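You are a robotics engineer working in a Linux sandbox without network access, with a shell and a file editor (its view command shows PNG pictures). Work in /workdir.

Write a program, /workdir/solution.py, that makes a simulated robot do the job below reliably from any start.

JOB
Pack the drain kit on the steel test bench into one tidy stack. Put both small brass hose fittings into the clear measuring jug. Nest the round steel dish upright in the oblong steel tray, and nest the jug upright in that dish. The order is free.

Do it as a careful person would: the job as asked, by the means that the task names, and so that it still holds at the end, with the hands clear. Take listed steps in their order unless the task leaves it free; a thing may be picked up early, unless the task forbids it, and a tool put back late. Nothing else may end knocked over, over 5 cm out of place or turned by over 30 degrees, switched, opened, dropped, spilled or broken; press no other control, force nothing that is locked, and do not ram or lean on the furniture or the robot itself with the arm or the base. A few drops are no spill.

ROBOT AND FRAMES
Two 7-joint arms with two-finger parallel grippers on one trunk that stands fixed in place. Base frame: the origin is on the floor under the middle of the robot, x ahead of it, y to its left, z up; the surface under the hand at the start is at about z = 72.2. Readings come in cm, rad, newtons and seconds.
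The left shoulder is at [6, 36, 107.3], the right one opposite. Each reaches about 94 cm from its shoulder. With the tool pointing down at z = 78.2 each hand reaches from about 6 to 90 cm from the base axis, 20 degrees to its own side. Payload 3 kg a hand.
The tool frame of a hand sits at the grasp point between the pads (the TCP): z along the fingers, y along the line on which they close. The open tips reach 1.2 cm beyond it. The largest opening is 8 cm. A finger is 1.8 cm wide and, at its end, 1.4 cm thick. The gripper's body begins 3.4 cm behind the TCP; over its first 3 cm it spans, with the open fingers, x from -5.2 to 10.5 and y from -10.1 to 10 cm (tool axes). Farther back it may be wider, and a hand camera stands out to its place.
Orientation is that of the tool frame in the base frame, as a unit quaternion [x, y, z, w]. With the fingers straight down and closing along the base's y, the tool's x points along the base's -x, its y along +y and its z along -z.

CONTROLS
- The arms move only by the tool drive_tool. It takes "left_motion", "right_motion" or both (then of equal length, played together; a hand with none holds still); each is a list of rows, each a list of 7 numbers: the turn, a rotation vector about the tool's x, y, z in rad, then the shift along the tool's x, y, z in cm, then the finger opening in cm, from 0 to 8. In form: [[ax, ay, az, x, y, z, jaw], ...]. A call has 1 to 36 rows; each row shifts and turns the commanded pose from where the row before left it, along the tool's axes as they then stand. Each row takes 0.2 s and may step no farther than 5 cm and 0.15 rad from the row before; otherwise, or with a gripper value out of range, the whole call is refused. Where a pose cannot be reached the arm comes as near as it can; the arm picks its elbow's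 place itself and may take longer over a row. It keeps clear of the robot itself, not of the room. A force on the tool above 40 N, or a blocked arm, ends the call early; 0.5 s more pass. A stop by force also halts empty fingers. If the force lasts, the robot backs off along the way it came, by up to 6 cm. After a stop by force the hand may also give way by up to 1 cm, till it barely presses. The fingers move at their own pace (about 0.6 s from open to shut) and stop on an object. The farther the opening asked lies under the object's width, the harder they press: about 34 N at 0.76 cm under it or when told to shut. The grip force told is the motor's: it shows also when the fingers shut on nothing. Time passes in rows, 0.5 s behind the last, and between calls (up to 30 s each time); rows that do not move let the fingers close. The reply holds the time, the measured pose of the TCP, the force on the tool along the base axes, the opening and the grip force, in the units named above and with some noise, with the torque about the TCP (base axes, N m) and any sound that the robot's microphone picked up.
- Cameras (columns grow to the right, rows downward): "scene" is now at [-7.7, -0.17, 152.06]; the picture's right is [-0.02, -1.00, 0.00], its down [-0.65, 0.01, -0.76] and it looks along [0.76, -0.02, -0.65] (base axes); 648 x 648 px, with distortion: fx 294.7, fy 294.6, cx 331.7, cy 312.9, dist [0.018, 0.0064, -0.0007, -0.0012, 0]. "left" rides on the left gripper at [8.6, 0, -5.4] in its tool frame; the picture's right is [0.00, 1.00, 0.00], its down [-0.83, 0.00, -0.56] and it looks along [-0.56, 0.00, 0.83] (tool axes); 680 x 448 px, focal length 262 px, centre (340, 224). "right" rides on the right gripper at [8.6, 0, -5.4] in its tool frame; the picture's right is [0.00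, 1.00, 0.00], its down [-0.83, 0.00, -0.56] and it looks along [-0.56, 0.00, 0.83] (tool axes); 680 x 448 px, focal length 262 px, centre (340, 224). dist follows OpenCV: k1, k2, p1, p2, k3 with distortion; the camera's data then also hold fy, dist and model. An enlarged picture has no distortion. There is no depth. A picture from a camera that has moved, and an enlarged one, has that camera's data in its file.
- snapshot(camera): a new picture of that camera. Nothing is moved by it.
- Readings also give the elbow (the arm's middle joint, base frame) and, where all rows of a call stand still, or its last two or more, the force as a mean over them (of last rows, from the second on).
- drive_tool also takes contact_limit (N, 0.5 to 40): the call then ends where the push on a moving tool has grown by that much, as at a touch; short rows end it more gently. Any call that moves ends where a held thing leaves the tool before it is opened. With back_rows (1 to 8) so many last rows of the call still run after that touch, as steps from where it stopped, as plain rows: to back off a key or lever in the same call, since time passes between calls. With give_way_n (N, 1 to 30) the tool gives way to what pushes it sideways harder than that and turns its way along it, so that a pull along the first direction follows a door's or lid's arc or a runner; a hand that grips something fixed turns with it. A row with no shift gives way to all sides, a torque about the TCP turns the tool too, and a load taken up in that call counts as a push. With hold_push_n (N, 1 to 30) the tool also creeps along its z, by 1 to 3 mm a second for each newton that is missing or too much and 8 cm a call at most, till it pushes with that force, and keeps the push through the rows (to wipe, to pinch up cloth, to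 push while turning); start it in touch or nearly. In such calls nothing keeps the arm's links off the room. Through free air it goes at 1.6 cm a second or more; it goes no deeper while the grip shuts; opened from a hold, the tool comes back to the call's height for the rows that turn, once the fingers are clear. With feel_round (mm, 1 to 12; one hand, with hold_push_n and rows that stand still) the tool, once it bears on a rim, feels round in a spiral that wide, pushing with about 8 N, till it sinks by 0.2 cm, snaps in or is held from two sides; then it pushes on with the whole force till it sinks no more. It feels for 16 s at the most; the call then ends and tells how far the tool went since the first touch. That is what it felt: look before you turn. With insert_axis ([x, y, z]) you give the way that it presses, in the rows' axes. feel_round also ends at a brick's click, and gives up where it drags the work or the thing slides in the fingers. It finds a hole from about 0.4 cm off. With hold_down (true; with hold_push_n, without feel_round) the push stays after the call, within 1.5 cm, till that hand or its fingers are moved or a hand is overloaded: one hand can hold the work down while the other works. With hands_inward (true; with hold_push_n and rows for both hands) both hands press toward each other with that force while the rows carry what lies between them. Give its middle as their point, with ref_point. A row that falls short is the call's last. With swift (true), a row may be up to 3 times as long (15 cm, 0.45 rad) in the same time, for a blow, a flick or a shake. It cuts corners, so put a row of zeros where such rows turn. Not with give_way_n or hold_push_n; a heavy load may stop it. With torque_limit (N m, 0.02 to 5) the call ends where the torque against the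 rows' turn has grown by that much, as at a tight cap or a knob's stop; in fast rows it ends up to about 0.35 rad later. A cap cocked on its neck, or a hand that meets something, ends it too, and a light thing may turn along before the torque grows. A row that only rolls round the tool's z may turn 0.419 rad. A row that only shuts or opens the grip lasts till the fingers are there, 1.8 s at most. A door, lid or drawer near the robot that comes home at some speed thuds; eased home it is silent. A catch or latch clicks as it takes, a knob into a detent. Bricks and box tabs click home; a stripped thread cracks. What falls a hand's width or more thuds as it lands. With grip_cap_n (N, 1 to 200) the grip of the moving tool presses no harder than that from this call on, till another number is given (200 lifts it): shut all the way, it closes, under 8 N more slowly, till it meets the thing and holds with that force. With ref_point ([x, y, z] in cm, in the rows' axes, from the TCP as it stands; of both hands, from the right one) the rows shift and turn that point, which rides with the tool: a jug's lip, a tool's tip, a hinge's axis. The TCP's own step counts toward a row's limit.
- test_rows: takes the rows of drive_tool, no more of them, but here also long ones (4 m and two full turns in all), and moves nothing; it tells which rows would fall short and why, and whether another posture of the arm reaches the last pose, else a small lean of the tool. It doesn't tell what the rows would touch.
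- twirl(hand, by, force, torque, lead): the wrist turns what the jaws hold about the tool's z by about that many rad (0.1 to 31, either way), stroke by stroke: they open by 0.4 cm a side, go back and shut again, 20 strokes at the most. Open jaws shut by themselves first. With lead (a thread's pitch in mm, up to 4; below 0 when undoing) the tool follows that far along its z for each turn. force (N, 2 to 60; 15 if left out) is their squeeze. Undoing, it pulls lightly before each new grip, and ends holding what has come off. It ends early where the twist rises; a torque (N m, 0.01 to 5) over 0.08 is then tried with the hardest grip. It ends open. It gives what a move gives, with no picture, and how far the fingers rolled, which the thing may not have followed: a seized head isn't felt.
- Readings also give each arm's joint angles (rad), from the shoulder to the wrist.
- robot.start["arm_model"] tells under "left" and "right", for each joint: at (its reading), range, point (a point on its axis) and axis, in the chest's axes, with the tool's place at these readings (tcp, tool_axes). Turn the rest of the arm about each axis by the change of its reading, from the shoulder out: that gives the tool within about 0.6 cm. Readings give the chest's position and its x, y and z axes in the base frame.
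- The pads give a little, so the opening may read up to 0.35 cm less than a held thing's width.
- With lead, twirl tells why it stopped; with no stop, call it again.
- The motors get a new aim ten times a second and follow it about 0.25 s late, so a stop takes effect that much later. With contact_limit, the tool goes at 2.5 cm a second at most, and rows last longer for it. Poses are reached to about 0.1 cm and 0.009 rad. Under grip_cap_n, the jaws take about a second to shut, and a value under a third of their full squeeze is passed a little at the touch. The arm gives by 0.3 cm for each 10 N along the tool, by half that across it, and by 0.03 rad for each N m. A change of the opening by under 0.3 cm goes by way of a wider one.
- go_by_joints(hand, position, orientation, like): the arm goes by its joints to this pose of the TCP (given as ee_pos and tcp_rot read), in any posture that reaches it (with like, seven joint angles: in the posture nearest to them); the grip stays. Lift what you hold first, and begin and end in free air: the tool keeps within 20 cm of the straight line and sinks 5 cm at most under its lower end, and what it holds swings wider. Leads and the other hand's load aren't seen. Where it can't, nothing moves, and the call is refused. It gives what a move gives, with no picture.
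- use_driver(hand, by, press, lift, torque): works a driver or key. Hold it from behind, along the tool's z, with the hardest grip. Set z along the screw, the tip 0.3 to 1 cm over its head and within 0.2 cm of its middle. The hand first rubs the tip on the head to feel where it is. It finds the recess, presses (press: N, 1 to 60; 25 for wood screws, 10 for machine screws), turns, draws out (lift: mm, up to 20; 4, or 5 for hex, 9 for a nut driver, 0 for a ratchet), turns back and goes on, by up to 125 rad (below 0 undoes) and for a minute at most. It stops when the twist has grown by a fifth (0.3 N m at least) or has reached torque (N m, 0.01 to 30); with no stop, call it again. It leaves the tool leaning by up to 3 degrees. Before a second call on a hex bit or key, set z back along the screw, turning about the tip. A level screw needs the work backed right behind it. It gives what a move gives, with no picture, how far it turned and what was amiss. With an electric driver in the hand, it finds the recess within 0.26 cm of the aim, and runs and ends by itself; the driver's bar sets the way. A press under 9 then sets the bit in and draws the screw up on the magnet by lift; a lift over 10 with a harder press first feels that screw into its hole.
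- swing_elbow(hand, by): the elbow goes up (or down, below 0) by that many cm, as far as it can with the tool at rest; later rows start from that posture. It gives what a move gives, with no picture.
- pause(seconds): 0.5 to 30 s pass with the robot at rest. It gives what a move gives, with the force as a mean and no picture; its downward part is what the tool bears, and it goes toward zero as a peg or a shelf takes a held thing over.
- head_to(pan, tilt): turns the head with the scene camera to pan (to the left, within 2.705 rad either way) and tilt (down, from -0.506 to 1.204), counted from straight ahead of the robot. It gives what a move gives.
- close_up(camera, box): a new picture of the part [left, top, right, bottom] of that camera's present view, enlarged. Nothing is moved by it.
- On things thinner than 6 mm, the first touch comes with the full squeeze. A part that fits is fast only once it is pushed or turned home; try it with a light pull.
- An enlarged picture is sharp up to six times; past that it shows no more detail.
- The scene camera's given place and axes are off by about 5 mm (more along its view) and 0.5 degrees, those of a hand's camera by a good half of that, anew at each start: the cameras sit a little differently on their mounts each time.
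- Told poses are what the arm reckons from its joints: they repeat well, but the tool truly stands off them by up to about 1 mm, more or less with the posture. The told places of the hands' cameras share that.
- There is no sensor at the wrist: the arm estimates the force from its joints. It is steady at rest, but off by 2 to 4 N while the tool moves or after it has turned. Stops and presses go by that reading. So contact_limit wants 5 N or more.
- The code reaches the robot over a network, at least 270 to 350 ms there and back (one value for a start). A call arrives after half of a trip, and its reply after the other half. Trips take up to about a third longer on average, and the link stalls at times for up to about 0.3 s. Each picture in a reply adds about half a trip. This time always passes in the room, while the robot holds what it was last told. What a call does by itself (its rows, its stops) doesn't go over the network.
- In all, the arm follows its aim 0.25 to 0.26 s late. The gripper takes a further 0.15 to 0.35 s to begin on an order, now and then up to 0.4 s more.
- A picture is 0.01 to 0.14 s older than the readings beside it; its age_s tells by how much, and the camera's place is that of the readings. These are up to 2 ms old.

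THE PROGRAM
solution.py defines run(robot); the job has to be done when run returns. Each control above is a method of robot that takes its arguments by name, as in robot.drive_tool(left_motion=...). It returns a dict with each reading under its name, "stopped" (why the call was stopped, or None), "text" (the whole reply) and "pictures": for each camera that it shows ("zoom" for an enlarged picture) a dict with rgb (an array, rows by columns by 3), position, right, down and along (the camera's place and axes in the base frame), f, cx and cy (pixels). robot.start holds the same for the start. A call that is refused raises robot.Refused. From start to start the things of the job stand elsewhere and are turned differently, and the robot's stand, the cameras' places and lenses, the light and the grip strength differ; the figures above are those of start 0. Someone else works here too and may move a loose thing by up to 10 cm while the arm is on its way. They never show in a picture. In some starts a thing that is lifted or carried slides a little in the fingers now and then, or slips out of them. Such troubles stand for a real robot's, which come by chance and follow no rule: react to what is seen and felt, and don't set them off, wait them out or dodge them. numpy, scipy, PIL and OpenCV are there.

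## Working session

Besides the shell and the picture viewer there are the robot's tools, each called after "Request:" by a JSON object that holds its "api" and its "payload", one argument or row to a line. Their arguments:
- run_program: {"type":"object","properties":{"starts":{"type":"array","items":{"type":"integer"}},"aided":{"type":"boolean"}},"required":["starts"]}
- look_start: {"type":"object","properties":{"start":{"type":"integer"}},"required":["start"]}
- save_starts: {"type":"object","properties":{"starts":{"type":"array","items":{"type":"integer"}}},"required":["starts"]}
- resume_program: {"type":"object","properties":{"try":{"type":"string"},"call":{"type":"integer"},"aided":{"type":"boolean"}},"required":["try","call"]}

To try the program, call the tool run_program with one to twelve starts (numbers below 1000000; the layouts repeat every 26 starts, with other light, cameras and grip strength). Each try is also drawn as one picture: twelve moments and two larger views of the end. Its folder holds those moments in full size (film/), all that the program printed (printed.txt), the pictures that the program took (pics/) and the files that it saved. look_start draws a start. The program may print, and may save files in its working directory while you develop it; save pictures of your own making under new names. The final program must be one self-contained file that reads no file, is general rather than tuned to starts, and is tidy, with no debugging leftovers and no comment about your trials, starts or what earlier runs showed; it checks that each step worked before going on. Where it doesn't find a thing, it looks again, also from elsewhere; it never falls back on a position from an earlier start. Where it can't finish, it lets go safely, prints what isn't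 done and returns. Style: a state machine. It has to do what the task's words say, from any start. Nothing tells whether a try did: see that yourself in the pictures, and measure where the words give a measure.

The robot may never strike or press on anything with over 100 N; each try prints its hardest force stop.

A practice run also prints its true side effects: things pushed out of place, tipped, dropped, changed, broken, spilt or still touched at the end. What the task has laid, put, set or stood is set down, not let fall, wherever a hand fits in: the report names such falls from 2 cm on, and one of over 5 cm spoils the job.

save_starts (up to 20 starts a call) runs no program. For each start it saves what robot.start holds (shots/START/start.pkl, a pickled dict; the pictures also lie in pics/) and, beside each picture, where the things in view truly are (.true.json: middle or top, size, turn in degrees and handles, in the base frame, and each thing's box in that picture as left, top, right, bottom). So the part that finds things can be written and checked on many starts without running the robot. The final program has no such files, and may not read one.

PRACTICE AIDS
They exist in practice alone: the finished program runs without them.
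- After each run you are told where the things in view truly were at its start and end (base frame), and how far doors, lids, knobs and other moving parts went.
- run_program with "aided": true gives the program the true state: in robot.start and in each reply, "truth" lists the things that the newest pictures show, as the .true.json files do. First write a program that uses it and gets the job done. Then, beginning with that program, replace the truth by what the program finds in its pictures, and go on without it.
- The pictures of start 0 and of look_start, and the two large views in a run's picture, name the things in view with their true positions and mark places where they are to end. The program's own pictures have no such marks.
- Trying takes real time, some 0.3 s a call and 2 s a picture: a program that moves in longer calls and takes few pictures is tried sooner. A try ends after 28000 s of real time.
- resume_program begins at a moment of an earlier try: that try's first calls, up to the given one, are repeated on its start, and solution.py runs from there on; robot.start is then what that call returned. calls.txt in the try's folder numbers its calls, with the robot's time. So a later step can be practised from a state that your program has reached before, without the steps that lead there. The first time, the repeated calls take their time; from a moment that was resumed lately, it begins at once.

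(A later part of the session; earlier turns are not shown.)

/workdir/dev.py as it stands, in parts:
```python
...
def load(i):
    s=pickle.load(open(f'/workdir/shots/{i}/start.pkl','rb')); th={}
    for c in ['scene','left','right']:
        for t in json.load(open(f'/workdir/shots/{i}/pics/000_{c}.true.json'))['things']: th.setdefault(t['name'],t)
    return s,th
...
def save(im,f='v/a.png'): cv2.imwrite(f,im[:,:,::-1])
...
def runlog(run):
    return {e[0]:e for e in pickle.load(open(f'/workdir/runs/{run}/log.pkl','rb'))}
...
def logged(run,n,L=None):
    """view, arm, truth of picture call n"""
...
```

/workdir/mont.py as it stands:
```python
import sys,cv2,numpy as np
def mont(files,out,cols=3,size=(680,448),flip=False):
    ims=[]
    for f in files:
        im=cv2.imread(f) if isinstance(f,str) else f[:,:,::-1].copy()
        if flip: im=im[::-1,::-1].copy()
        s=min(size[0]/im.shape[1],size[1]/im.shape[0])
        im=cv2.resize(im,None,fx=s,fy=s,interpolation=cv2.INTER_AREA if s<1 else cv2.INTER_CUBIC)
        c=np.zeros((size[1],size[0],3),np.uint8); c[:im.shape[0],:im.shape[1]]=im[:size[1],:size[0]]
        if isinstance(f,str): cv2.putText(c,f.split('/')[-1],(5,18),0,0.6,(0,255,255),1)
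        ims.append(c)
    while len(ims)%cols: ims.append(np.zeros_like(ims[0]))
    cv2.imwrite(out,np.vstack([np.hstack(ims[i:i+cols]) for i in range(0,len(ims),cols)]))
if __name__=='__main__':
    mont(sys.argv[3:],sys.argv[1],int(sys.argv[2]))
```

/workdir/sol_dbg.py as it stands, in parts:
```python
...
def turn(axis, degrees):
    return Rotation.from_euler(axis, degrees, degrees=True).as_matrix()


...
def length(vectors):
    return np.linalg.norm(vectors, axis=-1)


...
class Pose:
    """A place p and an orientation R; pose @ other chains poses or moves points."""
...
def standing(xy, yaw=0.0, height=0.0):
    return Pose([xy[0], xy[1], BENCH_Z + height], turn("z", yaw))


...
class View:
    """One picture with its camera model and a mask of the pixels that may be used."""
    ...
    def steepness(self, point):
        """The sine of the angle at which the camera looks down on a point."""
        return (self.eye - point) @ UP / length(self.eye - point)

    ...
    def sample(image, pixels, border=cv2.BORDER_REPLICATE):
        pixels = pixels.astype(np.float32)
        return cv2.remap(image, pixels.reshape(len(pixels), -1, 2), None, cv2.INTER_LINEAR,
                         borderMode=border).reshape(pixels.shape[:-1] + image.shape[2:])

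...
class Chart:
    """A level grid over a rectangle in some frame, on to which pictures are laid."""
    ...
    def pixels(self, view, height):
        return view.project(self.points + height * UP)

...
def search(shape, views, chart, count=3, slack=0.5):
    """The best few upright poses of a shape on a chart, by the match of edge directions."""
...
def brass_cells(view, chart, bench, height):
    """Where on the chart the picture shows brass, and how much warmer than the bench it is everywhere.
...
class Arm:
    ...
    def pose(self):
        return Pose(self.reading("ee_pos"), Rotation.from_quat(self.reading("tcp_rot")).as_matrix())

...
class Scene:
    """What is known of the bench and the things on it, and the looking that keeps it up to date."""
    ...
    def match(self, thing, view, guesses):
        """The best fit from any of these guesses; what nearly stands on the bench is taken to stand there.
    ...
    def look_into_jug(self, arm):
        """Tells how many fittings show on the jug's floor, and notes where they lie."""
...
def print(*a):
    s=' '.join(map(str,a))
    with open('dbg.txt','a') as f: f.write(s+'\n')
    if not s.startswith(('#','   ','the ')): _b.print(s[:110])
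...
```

Request:
{"api": "resume_program", "payload": {
  "try": "042_start106",
  "call": 258,
  "aided": true
}}

```text
start 106: the program ran to its end; ended at 598 s after 1 calls; force stops 0; side effects: jug is still touched; picture: runs/047_start106/film.png
truly, at the start (base frame, cm): brass hose nipple middle [66.0, -37.1, 73.9], turned -134.0 degrees; jug top [67.2, -7.2, 72.6], turned 177.0 degrees; brass hose union middle [62.7, 14.7, 73.7], turned 87.0 degrees; steel parts dish middle [66.9, 31.7, 74.3], turned -16.0 degrees; drip tray top [91.5, 21.9, 72.6], turned 175.0 degrees; measuring jug middle [65.7, -7.1, 79.4], turned 177.0 degrees; parts dish top [66.9, 31.7, 73.6], turned -16.0 degrees; motor shaft middle [67.8, -39.4, 83.5], turned to 0.0 degrees (shut 0.0, open 360.0); black spray gun middle [85.3, -9.7, 73.8], turned -80.0 degrees
truly, at the end (base frame, cm): brass hose nipple middle [91.4, 19.8, 83.8], turned -104.0 degrees; jug top [91.8, 21.8, 82.1], turned -144.0 degrees; brass hose union middle [92.5, 23.5, 83.6], turned -105.0 degrees; steel parts dish middle [91.6, 21.9, 76.6], turned 152.0 degrees; drip tray top [91.5, 21.9, 72.6], turned 175.0 degrees; measuring jug middle [90.6, 20.9, 88.9], turned -144.0 degrees; parts dish top [91.6, 22.0, 75.9], turned 152.0 degrees; steel drip tray middle [91.5, 21.9, 73.9], turned 175.0 degrees; drive isolator middle [108.6, 8.9, 120.9], turned to 0.0 degrees (shut 0.0, open 90.0); black filter housing middle [102.0, -4.4, 76.6], turned -90.0 degrees; black spray gun middle [85.3, -9.7, 73.8], turned -80.0 degrees
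truly, parts that move: motor shaft turns from 0 (shut) to 360 (open) degrees: 0 at the start, 0 to 0 on the way, 0 at the end; drive isolator turns from 0 (shut) to 90 (open) degrees: 0 at the start, 0 to 0 on the way, 0 at the end
{'name': 'brass hose nipple', 'centre': [91.4, 19.8, 83.8], 'yaw': -104.0, 'tilt': 1}
{'name': 'jug', 'top': [91.8, 21.8, 82.1], 'yaw': -144.0}
{'name': 'brass hose union', 'centre': [92.5, 23.5, 83.6], 'yaw': -105.0, 'tilt': 1}
{'name': 'steel parts dish', 'centre': [91.6, 21.9, 76.6], 'yaw': 152.0, 'tilt': 8}
{'name': 'drip tray', 'top': [91.5, 21.9, 72.6], 'yaw': 175.0}
{'name': 'measuring jug', 'centre': [90.6, 20.9, 88.9], 'yaw': -144.0, 'tilt': 1}
{'name': 'parts dish', 'top': [91.6, 22.0, 75.9], 'yaw': 152.0}
{'name': 'steel drip tray', 'centre': [91.5, 21.9, 73.9], 'yaw': 175.0, 'tilt': 0}
{'name': 'drive isolator', 'centre': [108.6, 8.9, 120.9]}
{'name': 'black filter housing', 'centre': [102.0, -4.4, 76.6], 'yaw': -90.0, 'tilt': 0}
{'name': 'black spray gun', 'centre': [85.3, -9.7, 73.8], 'yaw': -80.0, 'tilt': 0}
[88.24, 26.08, 94.2]
```

Request:
{"api": "resume_program", "payload": {
  "try": "042_start106",
  "call": 269,
  "aided": true
}}

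```text
start 106: the program ran to its end; ended at 618 s after 1 calls; force stops 0; side effects: jug is still touched; picture: runs/048_start106/film.png
truly, at the start (base frame, cm): brass hose nipple middle [66.0, -37.1, 73.9], turned -134.0 degrees; jug top [67.2, -7.2, 72.6], turned 177.0 degrees; brass hose union middle [62.7, 14.7, 73.7], turned 87.0 degrees; steel parts dish middle [66.9, 31.7, 74.3], turned -16.0 degrees; drip tray top [91.5, 21.9, 72.6], turned 175.0 degrees; measuring jug middle [65.7, -7.1, 79.4], turned 177.0 degrees; parts dish top [66.9, 31.7, 73.6], turned -16.0 degrees; motor shaft middle [67.8, -39.4, 83.5], turned to 0.0 degrees (shut 0.0, open 360.0); black spray gun middle [85.3, -9.7, 73.8], turned -80.0 degrees
truly, at the end (base frame, cm): brass hose nipple middle [91.5, 19.7, 78.1], turned -104.0 degrees; jug top [91.9, 21.7, 76.3], turned -144.0 degrees; brass hose union middle [92.6, 23.4, 77.8], turned -104.0 degrees; steel parts dish middle [91.6, 22.1, 76.6], turned 152.0 degrees; drip tray top [91.5, 21.9, 72.6], turned 175.0 degrees; measuring jug middle [90.7, 20.9, 83.2], turned -144.0 degrees; parts dish top [91.6, 22.1, 75.9], turned 152.0 degrees; steel drip tray middle [91.5, 21.9, 73.9], turned 175.0 degrees; black filter housing middle [102.0, -4.4, 76.6], turned -90.0 degrees; drive isolator middle [108.6, 8.9, 120.9], turned to 0.0 degrees (shut 0.0, open 90.0); black spray gun middle [85.3, -9.7, 73.8], turned -80.0 degrees
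truly, parts that move: motor shaft turns from 0 (shut) to 360 (open) degrees: 0 at the start, 0 to 0 on the way, 0 at the end; drive isolator turns from 0 (shut) to 90 (open) degrees: 0 at the start, 0 to 0 on the way, 0 at the end
{'name': 'brass hose nipple', 'centre': [91.5, 19.7, 78.1], 'yaw': -104.0, 'tilt': 0}
{'name': 'jug', 'top': [91.9, 21.7, 76.3], 'yaw': -144.0}
{'name': 'brass hose union', 'centre': [92.6, 23.4, 77.8], 'yaw': -104.0, 'tilt': 0}
{'name': 'steel parts dish', 'centre': [91.6, 22.1, 76.6], 'yaw': 152.0, 'tilt': 0}
{'name': 'drip tray', 'top': [91.5, 21.9, 72.6], 'yaw': 175.0}
{'name': 'measuring jug', 'centre': [90.7, 20.9, 83.2], 'yaw': -144.0, 'tilt': 0}
{'name': 'parts dish', 'top': [91.6, 22.1, 75.9], 'yaw': 152.0}
{'name': 'steel drip tray', 'centre': [91.5, 21.9, 73.9], 'yaw': 175.0, 'tilt': 0}
{'name': 'black filter housing', 'centre': [102.0, -4.4, 76.6], 'yaw': -90.0, 'tilt': 0}
{'name': 'drive isolator', 'centre': [108.6, 8.9, 120.9]}
{'name': 'black spray gun', 'centre': [85.3, -9.7, 73.8], 'yaw': -80.0, 'tilt': 0}
[88.36, 26.18, 88.4]
```

Request:
{"api": "resume_program", "payload": {
  "try": "042_start106",
  "call": 273,
  "aided": true
}}

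```text
start 106: the program ran to its end; ended at 625 s after 1 calls; force stops 0; side effects: none; picture: runs/049_start106/film.png
truly, at the start (base frame, cm): brass hose nipple middle [66.0, -37.1, 73.9], turned -134.0 degrees; jug top [67.2, -7.2, 72.6], turned 177.0 degrees; brass hose union middle [62.7, 14.7, 73.7], turned 87.0 degrees; steel parts dish middle [66.9, 31.7, 74.3], turned -16.0 degrees; drip tray top [91.5, 21.9, 72.6], turned 175.0 degrees; measuring jug middle [65.7, -7.1, 79.4], turned 177.0 degrees; parts dish top [66.9, 31.7, 73.6], turned -16.0 degrees; motor shaft middle [67.8, -39.4, 83.5], turned to 0.0 degrees (shut 0.0, open 360.0); black spray gun middle [85.3, -9.7, 73.8], turned -80.0 degrees
truly, at the end (base frame, cm): brass hose nipple middle [91.3, 19.5, 77.7], turned -104.0 degrees; jug top [91.7, 21.8, 76.3], turned -143.0 degrees; brass hose union middle [92.4, 23.2, 78.1], turned -104.0 degrees; steel parts dish middle [91.6, 21.9, 76.6], turned 152.0 degrees; drip tray top [91.5, 21.9, 72.6], turned 175.0 degrees; measuring jug middle [90.4, 19.9, 82.9], turned -143.0 degrees; parts dish top [91.6, 22.1, 76.0], turned 152.0 degrees; steel drip tray middle [91.5, 21.9, 73.9], turned 175.0 degrees; drive isolator middle [108.6, 8.9, 120.9], turned to 0.0 degrees (shut 0.0, open 90.0); black filter housing middle [102.0, -4.4, 76.6], turned -90.0 degrees
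truly, parts that move: motor shaft turns from 0 (shut) to 360 (open) degrees: 0 at the start, 0 to 0 on the way, 0 at the end; drive isolator turns from 0 (shut) to 90 (open) degrees: 0 at the start, 0 to 0 on the way, 0 at the end
{'name': 'brass hose nipple', 'centre': [91.3, 19.5, 77.7], 'yaw': -104.0, 'tilt': 9}
{'name': 'jug', 'top': [91.7, 21.8, 76.3], 'yaw': -143.0}
{'name': 'brass hose union', 'centre': [92.4, 23.2, 78.1], 'yaw': -104.0, 'tilt': 9}
{'name': 'steel parts dish', 'centre': [91.6, 21.9, 76.6], 'yaw': 152.0, 'tilt': 9}
{'name': 'drip tray', 'top': [91.5, 21.9, 72.6], 'yaw': 175.0}
{'name': 'measuring jug', 'centre': [90.4, 19.9, 82.9], 'yaw': -143.0, 'tilt': 9}
{'name': 'parts dish', 'top': [91.6, 22.1, 76.0], 'yaw': 152.0}
{'name': 'steel drip tray', 'centre': [91.5, 21.9, 73.9], 'yaw': 175.0, 'tilt': 0}
{'name': 'drive isolator', 'centre': [108.6, 8.9, 120.9]}
{'name': 'black filter housing', 'centre': [102.0, -4.4, 76.6], 'yaw': -90.0, 'tilt': 0}
[85.49, 25.34, 101.87]
```

```bash
cd /workdir && cp final_042.py solution.py && cat parts/4_find.py | sed -n '95,190p'; cat dev.py; grep -h "in jug" runs/04[0-3]*/dbg.txt runs/03[5-9]*/dbg.txt | wc -l
```

```text
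            unit = np.maximum(0.35 * reach * scale, 1.0)
            rows.append(np.hstack([pull, np.cross(points - pose @ pivot, pull)]) / unit[:, None])
            misses.append(offset / unit)
            trust.append(np.clip(strength / 0.4, 0, 1) ** 2)
        if not rows:
            return Match(guess, 0.0, 0.0)
        rows, misses, trust = np.vstack(rows), np.concatenate(misses), np.concatenate(trust)
        drift = np.concatenate([pose @ pivot - guess @ pivot, guess.rotvec_to(pose)])
        change, weight = np.zeros(6), trust
        for _ in range(4):
            change = np.linalg.solve(0.3 * rows.T @ (rows * weight[:, None]) + np.diag(doubt ** -2),
                                     0.3 * rows.T @ (misses * weight) - drift / doubt ** 2)
            weight = trust / (1 + (misses - rows @ change) ** 2) ** 2
        pose = (pose @ Pose(pivot)).shifted(change[:3]).turned(change[3:]) @ Pose(pivot).inverse()
    total = len(shape.edges(pose.inverse() @ views[0].eye))
    stretches = np.array([part.mean() for part in np.array_split(weight, min(10, len(weight)))])
    return Match(pose, float(np.exp(np.log(stretches + 0.1).mean()) - 0.1), len(weight) / total)


# ---------------------------------------------------------------- finding things by colour

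def bench_tone(view, bench):
    """The warmth, redness and lightness of the bare bench top in this picture."""
    points = bench @ lattice(np.arange(2, BENCH.depth, 1.5),
                             np.arange(2 - BENCH.half_width, BENCH.half_width, 1.5), [0])
    pixels = view.project(points[view.depth(points) > 1])
    pixels = pixels[view.without(*BENCH.motor_at(bench)).shows(pixels)] if len(pixels) else pixels
    if len(pixels) < 10:
        raise Mishap("the bench top does not show")
    tones = np.stack([view.sample(layer, pixels) for layer in (view.warmth, view.redness, view.grey)], axis=1)
    low, high = np.percentile(tones[:, 0], (50, 85))
    return np.median(tones[(tones[:, 0] >= low) & (tones[:, 0] <= high)], axis=0)


def brass_cells(view, chart, bench, height):
    """Where on the chart the picture shows brass, and how much warmer than the bench it is everywhere.

    In the shade brass looks redder, and a glint looks white: both count where they join plain brass.
    """
    warmth, redness, light = bench_tone(view, bench)
    pixels = chart.pixels(view, height)
    warmer, redder = view.sample(view.warmth, pixels) - warmth, view.sample(view.redness, pixels) - redness
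    plain = (warmer > 0.13) & (redder < 0.55 * warmer)
    possible = ((warmer > 0.13) & (redder < warmer)) | (view.sample(view.grey, pixels) > 2 * light)
    core = ndimage.binary_opening(plain & (warmer > 0.2))
    joined = ndimage.binary_dilation(core, iterations=int(0.7 / chart.cell), mask=possible)
    return (plain | joined) & view.shows(pixels), warmer


def brass_spots(view, chart, bench, height=1.6):
    """The middle and the width of each patch of brass, as if it lay at that height over the chart.

    Orange plastic is far warmer than brass. The brass ends of other tools are thinner than a fitting and join
    something black: such patches count as narrower.
    """
    brass, warmer = brass_cells(view, chart, bench, height)
    span = int(1.1 / chart.cell)
    black = (warmer < -0.17) & view.without(*BENCH.motor_at(bench)).shows(chart.pixels(view, height))
    by_black = ndimage.binary_dilation(ndimage.binary_erosion(black, iterations=span), iterations=2 * span + 2)
    brass = ndimage.binary_opening(ndimage.binary_closing(brass, iterations=2), iterations=2)
    spots = []
    for outline in cv2.findContours(np.uint8(brass), cv2.RETR_EXTERNAL, cv2.CHAIN_APPROX_SIMPLE)[0]:
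        patch = cv2.fillConvexPoly(np.zeros(brass.shape, np.uint8), cv2.convexHull(outline), 1) > 0
        width, extent = np.sort(cv2.minAreaRect(outline)[1]) * chart.cell
        points = chart.points[patch]
        middle = np.average(points, axis=0, weights=length(points + height * UP - view.eye) ** -3)
        compact = extent * min(1.0, 1.4 * view.steepness(middle + height * UP)) < 10
        if 0.2 < np.percentile(warmer[patch], 75) < 0.6 and compact:
            spots.append((middle, width - min(0.6, 10 * by_black[patch].mean())))
    return spots


def strange_pixels(view, bench):
    warmth, redness, light = bench_tone(view, bench)
    black = (view.warmth < warmth - 0.17) & (view.grey < 0.9 * light)
    mask = black | (view.redness > redness + 0.09) | (view.warmth > warmth + 0.13)
    return ndimage.binary_closing(ndimage.binary_opening(mask, np.ones((2, 2))), iterations=3)


def find_clutter(views, overview, bench):
    """Points on the other things that lie about: those that look black, gaudy or brassy from every side.

    Thin parts show only to the hands' cameras, so the lowest layer goes by those alone, and takes their outlines wider.
    """
    chart = Chart(bench, (1, 1 - BENCH.half_width), (BENCH.depth, BENCH.half_width), 1.0)
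    masks = {view: strange_pixels(view, bench) for view in (*views, overview)}
    wider = {view: ndimage.binary_dilation(masks[view], iterations=2) for view in views}
    points, layer = [], True
    for height, strange in enumerate([wider] + 8 * [masks], start=2):
        pixels = {view: chart.pixels(view, height) for view in strange}
        shown = np.array([view.shows(at) for view, at in pixels.items()])
        plain = np.array([view.sample(np.float32(strange[view]), at) < 0.5 for view, at in pixels.items()])
        layer = layer & ~(plain & shown).any(axis=0) & (shown.sum(axis=0) > (height > 3))
        layer = ndimage.binary_propagation(ndimage.binary_opening(layer, np.ones((2, 2))), np.ones((3, 3)), layer)
        points.append(chart.points[layer] + height * UP)
    return np.vstack(points)
import glob,json,pickle,sys,time
src=''.join(open(f).read() for f in sorted(glob.glob('/workdir/parts/[0-9]*.py')))
exec(compile(src,'sol','exec'),globals())
from mont import mont
def load(i):
    s=pickle.load(open(f'/workdir/shots/{i}/start.pkl','rb')); th={}
    for c in ['scene','left','right']:
        for t in json.load(open(f'/workdir/shots/{i}/pics/000_{c}.true.json'))['things']: th.setdefault(t['name'],t)
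    return s,th
def pic(f):
    if f.endswith('.pkl'): return pickle.load(open(f,'rb'))['pic']
    p=json.load(open(f[:-4]+'.json')); p['rgb']=cv2.imread(f)[:,:,::-1].copy(); return p
def over(view,items,s=2,flip=True,gain=1.3):
    im=cv2.resize(np.clip(view.rgb*gain*(0.6+0.4*view.usable[...,None]),0,255).astype(np.uint8),None,fx=s,fy=s,interpolation=cv2.INTER_CUBIC)
    cols=[(255,0,0),(0,255,0),(0,128,255),(255,255,0),(255,0,255),(0,255,255)]
    for i,(sh,po) in enumerate(items):
        P=po@sh.edges(po.inverse()@view.eye)[:,:3] if isinstance(sh,Shape) else po@sh
        for u,v in view.project(P):
            if abs(u)<5000 and abs(v)<5000: cv2.circle(im,(int(round((u+.5)*s-.5)),int(round((v+.5)*s-.5))),1,cols[i%6],-1)
    return im[::-1,::-1].copy() if flip else im
def save(im,f='v/a.png'): cv2.imwrite(f,im[:,:,::-1])
def true_poses(th):
    o={}
    t=th.get('drip tray'); 
    if t: o['tray']=standing(t['top'],t['yaw'])
    t=th.get('steel parts dish')
    if t: o['dish']=standing(t['centre'],t['yaw'],t['centre'][2]-74.3)
    t=th.get('jug')
    if t: o['jug']=standing(t['top'],t['yaw'],t['top'][2]-72.6)
    return o
np.set_printoptions(precision=2,suppress=True,linewidth=200)
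SS=[(65,-58.8),(70,-58.8),(70,-38.8),(40,-58.8),(70,-53.8),(60,-38.8),(60,-58.8),(65,-53.8),(60,-58.8),(65,-48.8),(65,-48.8),(65,-53.8),(65,-48.8),(65,-53.8),(70,-53.8),(70,-58.8),(80.5,11.5),(60,-53.8),(65,-58.8),(65,-58.8),(70,-58.8),(60,-48.8),(70,-53.8),(50,-48.8),(70,-53.8),(65,-48.8)]
def true_bench(i):
    i%=26; return standing(SS[i],45 if i==16 else 0)@Pose([-14.1,24.8,0])
class FakeLink:
    def __init__(s,r): s.readings=r
def masked(p,r,cam):
    arms=[Arm(FakeLink(r),h) for h in('left','right')]
    sol=[]
    for a in arms: sol+= [a.pose@corners(b) for b in finger_boxes(a.gap)] if a.side==cam else a.solids()
    return View(p).without(*sol)
def survey(i):
    d=pickle.load(open(glob.glob(f'/workdir/runs/0[12][019]_start{i}/survey.pkl')[0],'rb')); s,th=load(i)
    V={k:masked(x['pic'],{**s,**x['r'],'pictures':s['pictures']},k) for k,x in d.items()}
    for c in('left','right','scene'): V['0'+c]=masked(s['pictures'][c],s,c)
    return V,th
def runlog(run):
    return {e[0]:e for e in pickle.load(open(f'/workdir/runs/{run}/log.pkl','rb'))}
_ARMS={}
def run_arms(run):
    """arms of that run's start (calibrated), with a link whose readings can be set"""
    if run not in _ARMS:
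        i=int(run.split('start')[1]); s,_=load(i if i<46 else i%26)
        if i>=46: s={**s,'pictures':{c:pic(f'/workdir/runs/{run}/pics/000_{c}.png') for c in('left','right')},**pickle.load(open(f'/workdir/runs/{run}/start.pkl','rb'))}
        link=FakeLink(dict(s)); _ARMS[run]=[Arm(link,h) for h in('left','right')]
    return _ARMS[run]
def logged(run,n,L=None):
    """view, arm, truth of picture call n"""
    L=L or runlog(run); _,control,a,r,pics=L[n]; k=list(pics)[0]
    F=sorted([f for f in glob.glob(f'/workdir/runs/{run}/pics/*.png') if not f.split('/')[-1].startswith('000')],key=lambda f:int(f.split('/')[-1].split('_')[0]))
    f=F[sorted(L).index(n)]
    p=dict(pics[k]); p['rgb']=cv2.imread(f)[:,:,::-1].copy()
    arms=[copy.copy(x) for x in run_arms(run)]; link=FakeLink({**arms[0].link.readings,**r})
    for x in arms: x.link=link
    cam=a['camera']
    return Scene(link,arms).view(p,cam),{x.side:x for x in arms}.get(cam),{t['name']:t for t in r.get('truth',[])}
159
```

```bash
cd /workdir && cat parts/2_vision.py; sed -n '1,95p' parts/4_find.py
```

```text
# ---------------------------------------------------------------- pictures

class View:
    """One picture with its camera model and a mask of the pixels that may be used."""

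    def __init__(self, picture):
        self.rgb = np.asarray(picture["rgb"], np.float32)
        self.grey = self.rgb.mean(axis=2)
        red, green, blue = np.log(cv2.GaussianBlur(self.rgb, None, 1.2) + 8).transpose(2, 0, 1)
        self.warmth, self.redness = red - blue, red - green
        self.eye = np.array(picture["position"], float)
        self.axes = np.array([picture["right"], picture["down"], picture["along"]], float)
        self.focal = np.array([picture["f"], picture.get("fy", picture["f"])], float)
        self.centre = np.array([picture["cx"], picture["cy"]], float) - 0.5
        self.dist = picture.get("dist")
        self.usable = np.ones(self.grey.shape, np.float32)
        self.grain = max(0.5, float(np.median(np.abs(np.diff(self.grey, axis=1)))))

    def depth(self, points):
        return (points - self.eye) @ self.axes[2]

    def steepness(self, point):
        """The sine of the angle at which the camera looks down on a point."""
        return (self.eye - point) @ UP / length(self.eye - point)

    def project(self, points):
        local = (points - self.eye) @ self.axes.T
        xy = np.clip(local[..., :2] / np.maximum(local[..., 2:], 1e-3), -20, 20)
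        if self.dist is not None:
            k1, k2, p1, p2, k3 = self.dist
            xy = np.clip(xy, -2, 2)
            x, y = xy[..., 0], xy[..., 1]
            r2 = x * x + y * y
            gain = 1 + k1 * r2 + k2 * r2 ** 2 + k3 * r2 ** 3
            xy = np.stack([x * gain + 2 * p1 * x * y + p2 * (r2 + 2 * x * x),
                           y * gain + p1 * (r2 + 2 * y * y) + 2 * p2 * x * y], axis=-1)
        return self.centre + self.focal * xy

    @staticmethod
    def sample(image, pixels, border=cv2.BORDER_REPLICATE):
        pixels = pixels.astype(np.float32)
        return cv2.remap(image, pixels.reshape(len(pixels), -1, 2), None, cv2.INTER_LINEAR,
                         borderMode=border).reshape(pixels.shape[:-1] + image.shape[2:])

    def shows(self, pixels):
        return self.sample(self.usable, pixels, cv2.BORDER_CONSTANT) > 0.99

    def moved(self, by):
        """This view with its camera's place and axes corrected by a pose."""
        view = copy.copy(self)
        view.eye, view.axes = by @ self.eye, self.axes @ by.R.T
        return view

    def without(self, *solids):
        """This view with the outlines of some convex solids, given by their corners, masked out."""
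        view = copy.copy(self)
        view.usable = self.usable.copy()
        for corners in solids:
            ahead = corners[self.depth(corners) > 0.5]
            if len(ahead) > 2:
                hull = cv2.convexHull(np.round(self.project(ahead)).astype(np.int32))
                cv2.fillConvexPoly(view.usable, hull, 0)
                cv2.polylines(view.usable, [hull], True, 0, 5)
        return view


class Chart:
    """A level grid over a rectangle in some frame, on to which pictures are laid."""

    def __init__(self, frame, low, high, cell):
        self.frame, self.low, self.cell = frame, np.array(low, float), cell
        x, y = np.meshgrid(np.arange(low[0], high[0], cell), np.arange(low[1], high[1], cell))
        self.points = frame @ np.stack([x, y, 0 * x], axis=-1)

    def pixels(self, view, height):
        return view.project(self.points + height * UP)

    def edges(self, view, height):
        """The picture's edges at that height as complex numbers: strength, and twice the direction across them."""
        pixels = self.pixels(view, height)
        shrink = np.median(view.focal[0] * self.cell / length(self.points + height * UP - view.eye))
        grey = view.sample(cv2.GaussianBlur(view.grey, None, max(0.6, 0.4 * shrink)), pixels)
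        dy, dx = np.gradient(cv2.GaussianBlur(grey, None, 0.7))
        power = cv2.GaussianBlur(dx * dx + dy * dy, None, 2.0) + (0.5 * view.grain) ** 2
        return np.complex64((dx + 1j * dy) ** 2 / power * ndimage.binary_erosion(view.shows(pixels), iterations=2))

    def warming(self, view, height):
        """Steps in the picture's warmth at that height, as complex numbers that point to the warmer side."""
        pixels = self.pixels(view, height)
        dy, dx = np.gradient(cv2.GaussianBlur(view.sample(view.warmth, pixels), None, 1.0))
        step = dx + 1j * dy
        return np.complex64(step / np.hypot(abs(step), 0.02) * ndimage.binary_erosion(view.shows(pixels), iterations=2))

    def coldness(self, view, height):
        """How much colder than its wide surroundings the picture is at that height, from -1 to 1."""
        pixels = self.pixels(view, height)
        warmth, shown = view.sample(view.warmth, pixels), np.float32(view.shows(pixels))
        around = [cv2.GaussianBlur(layer, None, 15 / self.cell) for layer in (warmth * shown, shown)]
        return np.complex64(np.clip((around[0] / (around[1] + 1e-6) - warmth) / 0.15, -1, 1) * shown)


# ---------------------------------------------------------------- finding outlines in pictures

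def search(shape, views, chart, count=3, slack=0.5):
    """The best few upright poses of a shape on a chart, by the match of edge directions."""
    rows, columns = chart.points.shape[:2]
    margin = int(max(length(level[:, :2]).max() for level in shape.levels) / chart.cell)
    size = [fft.next_fast_len(n + margin) for n in (rows, columns)]
    cues = shape.cues()
    spectra = [fft.fft2(ndimage.gaussian_filter(sum(field(chart, view, level[0, 2]) for view in views),
                                                slack / chart.cell), size) for level, field, _ in cues]
    best, best_yaw = np.full((rows, columns), -np.inf), np.zeros((rows, columns))
    for yaw in shape.yaws:
        product = 0
        for (level, _, multiple), spectrum in zip(cues, spectra):
            spots = np.round(level[:, :3] @ turn("z", yaw).T / chart.cell).astype(int)
            across = np.radians(heading(level[:, 3:].T) + yaw + 90)
            template = np.zeros(size, np.complex64)
            np.add.at(template, (spots[:, 1], spots[:, 0]), np.exp(1j * multiple * across))
            product = product + spectrum * fft.fft2(template).conj()
        score = fft.ifft2(product).real[:rows, :columns]
        best_yaw[score > best] = yaw
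        best = np.maximum(best, score)
    peaks = np.argwhere(best == ndimage.maximum_filter(best, size=int(6 * slack / chart.cell) | 1))
    peaks = sorted(map(tuple, peaks), key=lambda cell: -best[cell])[:count]
    return [Pose(chart.points[cell], chart.frame.R @ turn("z", best_yaw[cell])) for cell in peaks]


def probe(shape, pose, view, reach):
    """Looks across each projected edge point, up to reach cm away, for an edge that runs the same way.

    Gives the points, their normals in the picture, the edges' offsets, their strengths and the pixels per cm.
    """
    edges = shape.edges(pose.inverse() @ view.eye)
    points = pose @ edges[:, :3]
    pixels = view.project(points)
    along = view.project(points + 0.05 * edges[:, 3:] @ pose.R.T) - pixels
    seen = view.shows(pixels) & (view.depth(points) > 2)
    if seen.sum() < 3:
        return None
    points, pixels, along = points[seen], pixels[seen], along[seen]
    along /= np.maximum(length(along), 1e-9)[:, None]
    normal = along[:, ::-1] * [1, -1]
    scale = view.focal[0] / view.depth(points)
    step = np.maximum(reach * scale / 10, 0.5)[:, None, None, None]
    stride = np.clip(0.1 * scale, 0.7, 2.5)[:, None, None, None]
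    patch = view.sample(view.grey, pixels[:, None, None]
                        + np.arange(-20, 21)[:, None, None] * step * normal[:, None, None]
                        + np.arange(-3, 4)[:, None] * stride * along[:, None, None])
    slope = ndimage.gaussian_filter1d(patch.mean(axis=2), 1.3, axis=1, order=1)
    power = ndimage.gaussian_filter1d(slope ** 2, 1.6, axis=1)
    noise = (0.2 * view.grain) ** 2
    strength = power / (power + 2 * ndimage.gaussian_filter1d(power, 7, axis=1) + 3 * noise)
    index = np.arange(10, 31)
    peak = index[np.argmax((strength * power ** 0.1)[:, index] * np.exp(-((index - 20) / 14) ** 2), axis=1)]
    before, at, after = (power[np.arange(len(peak)), peak + k] for k in (-1, 0, 1))
    shift = np.clip(0.5 * (after - before) / np.maximum(2 * at - before - after, 1e-9), -1, 1)
    offset = (peak - 20 + shift) * step[:, 0, 0, 0]
    return points, normal, offset, strength[np.arange(len(peak)), peak], scale


AS_TOLD = (0.4, 0.4, 0.4, 0.3, 0.3, 0.3)
ON_BENCH = (3, 3, 0.25, 0.3, 0.3, 20)
SEATED = (1, 1, 0.3, 1, 1, 20)
IN_HAND = (0.5, 0.5, 0.5, 8, 8, 8)
LOOSE = (3, 3, 3, 15, 15, 20)
WIDE, CLOSE, NARROW = (1.2, 0.8, 0.5, 0.3, 0.2), (0.6, 0.4, 0.3, 0.2), (0.5, 0.3, 0.2)


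@dataclass
class Match:
    pose: Pose
    share: float
    seen: float

    @property
    def score(self):
        return self.share * min(1.0, self.seen / 0.7)


def fit(shape, guess, views, spread=ON_BENCH, reaches=WIDE, pivot=(0, 0, 0)):
    """Pulls a shape's edges on to the pictures' edges.

    spread is the doubt in the x, y and z of a pivot on the thing, and in the turns about it.
    """
    pose = guess
    doubt = np.concatenate([spread[:3], np.radians(spread[3:])])
    for reach in np.repeat(reaches, 2):
        rows, misses, trust = [], [], []
        for points, normal, offset, strength, scale, view in (
                (*found, view) for view in views if (found := probe(shape, pose, view, reach))):
            pull = np.stack([((view.project(points + 0.01 * axis) - view.project(points)) * normal).sum(axis=1)
                             for axis in np.eye(3)], axis=1) / 0.01
            unit = np.maximum(0.35 * reach * scale, 1.0)
```

```bash
cd /workdir && cat > t73.py <<'E'
from dev import *
import re,os
C=[]
for d in sorted(glob.glob('runs/0[34]*/dbg.txt')):
    run=d.split('/')[1]
    if not os.path.exists(f'runs/{run}/log.pkl'): continue
    lines=open(d).read().split('\n'); jug=None; bench=None; L=None; state=''
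    for l in lines:
        m=re.match(r'#\d+ t\d+ (\w+)',l)
        if m: state=m.group(1)
        m=re.search(r'confirm jug True.*?\[(.*?)\] y(-?\d+) t([\d.]+)',l)
        if m: jug=(np.array(m.group(1).split(),float),float(m.group(2)),float(m.group(3)))
        m=re.search(r'bench sh.*?\[(.*?)\] y(-?\d+)',l)
        if m: bench=(np.array(m.group(1).split(),float),float(m.group(2)))
        m=re.search(r'#(\d+) in jug (\d)',l)
        if m and jug:
            try:
                L=L or runlog(run); v,arm,tr=logged(run,int(m.group(1)),L)
            except Exception as e: print(run,e); continue
            if 'jug' not in tr: continue
            F=[(k[11:],tr[k]['centre'],tr[k]['tilt']) for k in tr if k.startswith('brass hose') and length(np.subtract(tr[k]['centre'],tr['jug']['top'])[:2])<5.5]
            C.append(dict(run=run,n=int(m.group(1)),state=state,rgb=np.uint8(v.rgb),eye=v.eye,axes=v.axes,f=v.focal,c=v.centre,usable=np.uint8(v.usable),jug=jug,bench=bench,F=F,tjug=tr['jug']))
pickle.dump(C,open('injug.pkl','wb')); print(len(C),sum(len(c['F'])==2 for c in C))
E
python t73.py
```

```text
331 192
```

```bash
cd /workdir && cat > t74.py <<'E'
from dev import *
C=pickle.load(open('injug.pkl','rb'))
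def mk(c):
    v=View(dict(rgb=c['rgb'],position=c['eye'],right=c['axes'][0],down=c['axes'][1],along=c['axes'][2],f=c['f'][0],cx=c['c'][0]+.5,cy=c['c'][1]+.5)); v.usable=np.float32(c['usable'])
    sc=Scene(None,[]); sc.bench=standing(c['bench'][0],c['bench'][1]); sc.jug.pose=Pose(c['jug'][0],turn('z',c['jug'][1])); sc.snapshot=lambda s:v
    return v,sc
class A: side='left'
if __name__=='__main__':
    R=[]
    for i,c in enumerate(C):
        if len(c['F'])!=2: continue
        v,sc=mk(c); n=sc.look_into_jug(A)
        true=(np.mean([f[1] for f in c['F']],axis=0)-c['tjug']['top'])@turn('z',c['jug'][1])
        R.append((length((sc.brass_middle-true)[:2]),i,c['run'],c['n'],c['state'],n,(sc.brass_middle-true)[:2],v.steepness(sc.jug.pose.p)))
    for st in('approach','drop_in'):
        e=np.array([r[0] for r in R if r[4]==st]); print(st,len(e),np.percentile(e,[25,50,75,90,97]))
    R.sort(key=lambda r:-r[0]); ims=[]
    for r in R[:24]:
        print(r); c=C[r[1]]; v,sc=mk(c)
        chart=Chart(Pose(sc.jug.pose.p),(-6,-6),(6,6),0.1)
        im=v.sample(v.rgb,chart.pixels(v,2.0)); b,w=brass_cells(v,chart,sc.bench,2.0)
        im=cv2.resize(np.uint8(np.clip(im*1.4,0,255)),None,fx=2,fy=2)
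        cs=cv2.findContours(cv2.resize(np.uint8(b),None,fx=2,fy=2,interpolation=0),cv2.RETR_LIST,cv2.CHAIN_APPROX_NONE)[0]; cv2.drawContours(im,cs,-1,(0,255,0),1)
        for f in c['F']:
            p=(np.array(f[1])-c['tjug']['top'])[:2]; cv2.circle(im,tuple(np.int32((p+6)*20)),3,(255,0,0),-1)
        ims.append(im)
    save(np.vstack([np.hstack(ims[k:k+6]) for k in range(0,24,6)]))
E
python t74.py
```

```text
approach 41 [0.49 0.77 1.22 1.88 2.02]
drop_in 69 [0.29 0.51 0.76 1.07 1.74]
(np.float64(4.026292221578184), 160, '034_start42', 214, 'lift', 1, array([ 3.61, -1.77]), np.float64(0.902736127122797))
(np.float64(3.9358921801936817), 158, '034_start42', 139, 'lift', 1, array([ 3.48, -1.84]), np.float64(0.9006607681957052))
(np.float64(3.9086764832582555), 55, '031_start27', 132, 'lift', 2, array([ 2.56, -2.95]), np.float64(0.8989638047818147))
(np.float64(3.86237350990298), 162, '034_start42', 288, 'lift', 1, array([ 3.44, -1.75]), np.float64(0.9006590915154218))
(np.float64(3.8262560922385713), 14, '030_start15', 79, 'lift', 2, array([3.46, 1.64]), np.float64(0.8971735697711323))
(np.float64(3.8070892182212765), 148, '034_start40', 82, 'lift', 2, array([3.33, 1.84]), np.float64(0.9014722877595093))
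(np.float64(3.792866847717664), 26, '030_start19', 81, 'lift', 2, array([ 3.21, -2.02]), np.float64(0.899588585346585))
(np.float64(3.7791758866931073), 30, '030_start20', 81, 'lift', 2, array([-3.05, -2.23]), np.float64(0.8975258722299001))
(np.float64(3.764194390248924), 73, '031_start30', 107, 'lift', 2, array([3.25, 1.89]), np.float64(0.8369043443800683))
(np.float64(3.7563977926042695), 2, '030_start12', 93, 'lift', 2, array([3.33, 1.74]), np.float64(0.8986190489975913))
(np.float64(3.7284015067279457), 152, '034_start41', 97, 'lift', 2, array([3.28, 1.78]), np.float64(0.9046565654258075))
(np.float64(3.3096511270282836), 166, '034_start43', 96, 'lift', 2, array([2.75, 1.84]), np.float64(0.9023601725090913))
(np.float64(3.212280224934514), 18, '030_start17', 79, 'lift', 2, array([2.88, 1.41]), np.float64(0.8981711420665307))
(np.float64(3.1983867606167067), 90, '031_start34', 109, 'lift', 2, array([2.85, 1.44]), np.float64(0.9002750624569653))
(np.float64(3.181182091235828), 141, '034_start39', 175, 'carry', 2, array([-2.65,  1.76]), np.float64(0.9122849354983))
(np.float64(3.162516479267406), 170, '034_start44', 93, 'lift', 2, array([2.52, 1.91]), np.float64(0.8988215606305587))
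(np.float64(3.0549954359276796), 140, '034_start39', 171, 'lift', 2, array([-2.62,  1.57]), np.float64(0.8612493218209102))
(np.float64(2.9727499365342984), 46, '031_start13', 82, 'lift', 2, array([-2.25, -1.95]), np.float64(0.9035112328133393))
(np.float64(2.967021392028776), 117, '034_start27', 127, 'lift', 2, array([ 2.68, -1.27]), np.float64(0.897228761420841))
(np.float64(2.944452183565979), 129, '034_start37', 95, 'lift', 2, array([-2.5 , -1.56]), np.float64(0.8870120653692701))
(np.float64(2.925863913469544), 94, '031_start35', 91, 'lift', 1, array([2.67, 1.19]), np.float64(0.9021260113177864))
(np.float64(2.8743201025051497), 137, '034_start39', 137, 'lift', 2, array([-2.65, -1.12]), np.float64(0.9013856936101567))
(np.float64(2.872969982856175), 156, '034_start42', 80, 'lift', 1, array([ 1.85, -2.2 ]), np.float64(0.9007798222804547))
(np.float64(2.829542611016152), 121, '034_start29', 146, 'lift', 2, array([ 1.82, -2.17]), np.float64(0.9088190086876381))
```

View /workdir/v/a.png

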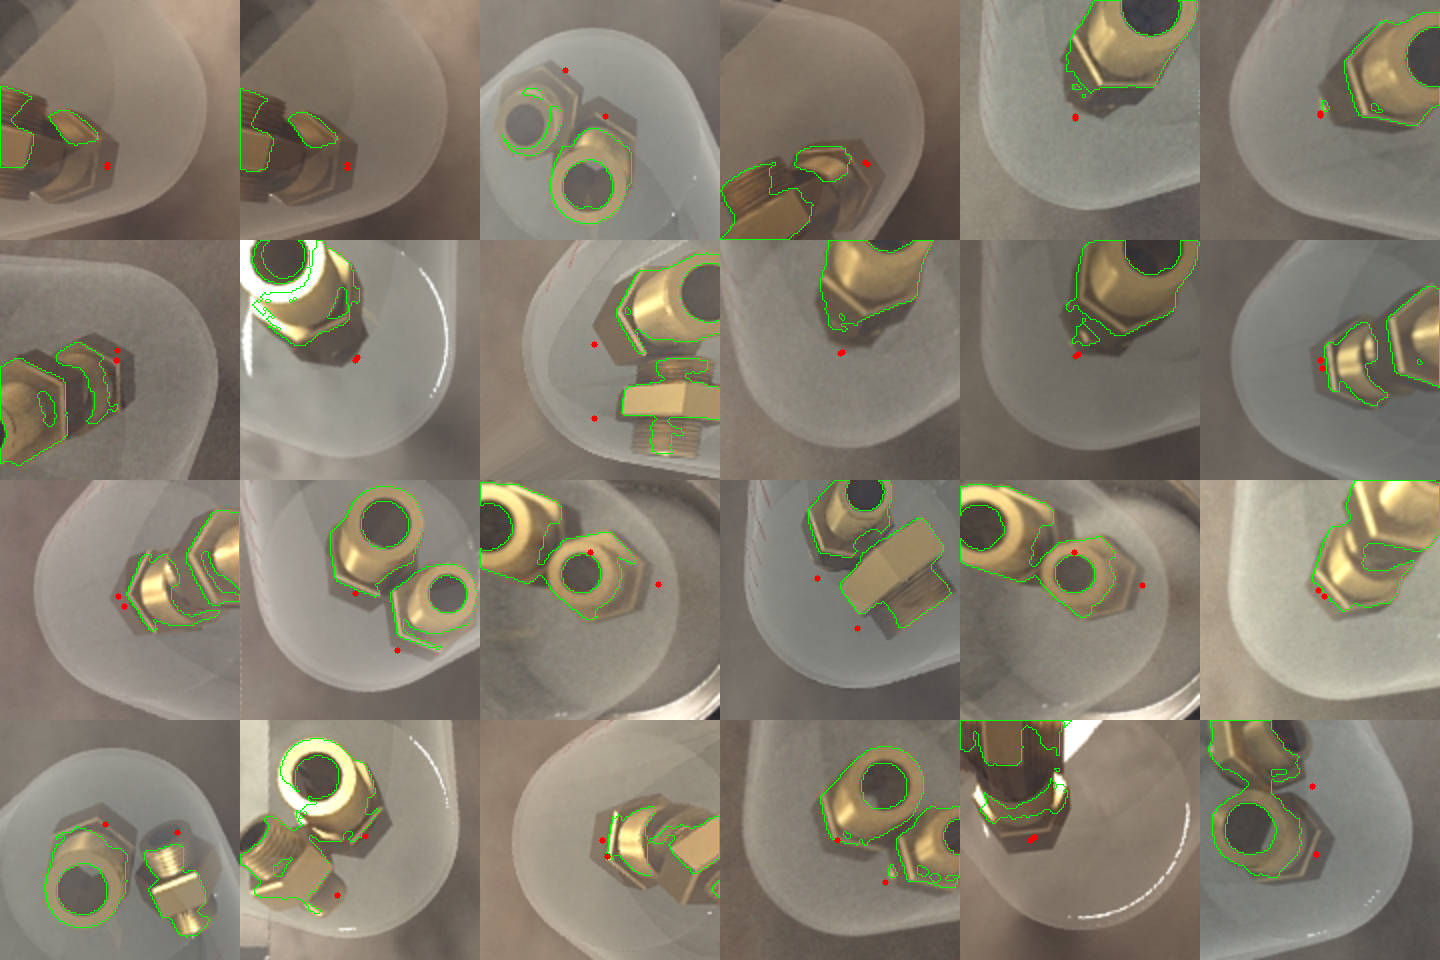

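```bash
cd /workdir && sed -i "s/if len(c\['F'\])!=2: continue/if len(c['F'])!=2 or c['state'] not in('approach','drop_in'): continue/; s/print(r); c=/print(r[1:6],r[6],round(r[7],2)); c=/; s/R\[:24\]/R[:72:3]/" t74.py && python t74.py
```

```text
approach 41 [0.49 0.77 1.22 1.88 2.02]
drop_in 69 [0.29 0.51 0.76 1.07 1.74]
(302, '040_start67', 107, 'approach', 1) [2.04 0.43] 0.94
(291, '040_start63', 111, 'approach', 2) [-1.3  -1.37] 0.87
(256, '039_start68', 185, 'drop_in', 1) [-1.6  -0.86] 0.94
(266, '039_start76', 107, 'approach', 1) [-1.56 -0.07] 0.84
(263, '039_start75', 93, 'approach', 2) [-1.24  0.15] 0.95
(306, '040_start69', 81, 'approach', 2) [ 0.78 -0.93] 0.94
(132, '034_start38', 65, 'drop_in', 2) [ 1.16 -0.14] 0.96
(238, '039_start55', 155, 'drop_in', 1) [ 1.11 -0.05] 0.91
(183, '035_start32', 59, 'drop_in', 2) [-0.89  0.44] 0.95
(235, '039_start54', 71, 'drop_in', 2) [ 0.03 -0.94] 0.95
(1, '030_start12', 62, 'drop_in', 2) [0.78 0.28] 0.96
(248, '039_start59', 107, 'approach', 2) [-0.78  0.14] 0.94
(29, '030_start20', 48, 'drop_in', 2) [-0.11 -0.77] 0.97
(13, '030_start15', 48, 'drop_in', 2) [0.69 0.31] 0.96
(283, '040_start60', 46, 'drop_in', 2) [-0.69 -0.02] 0.95
(329, '043_start109', 166, 'drop_in', 2) [-0.62  0.3 ] 0.95
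(321, '041_start71', 115, 'approach', 2) [-0.48 -0.47] 0.94
(220, '035_start49', 107, 'approach', 2) [-0.61 -0.06] 0.95
(308, '040_start81', 99, 'drop_in', 2) [-0.49 -0.31] 0.97
(128, '034_start37', 55, 'drop_in', 2) [0.38 0.41] 0.96
(284, '040_start60', 77, 'approach', 2) [ 0.54 -0.06] 0.95
(233, '039_start52', 106, 'approach', 2) [ 0.37 -0.36] 0.94
(98, '031_start36', 54, 'drop_in', 1) [ 0.44 -0.2 ] 0.97
(93, '031_start35', 49, 'drop_in', 2) [-0.24  0.37] 0.96
```

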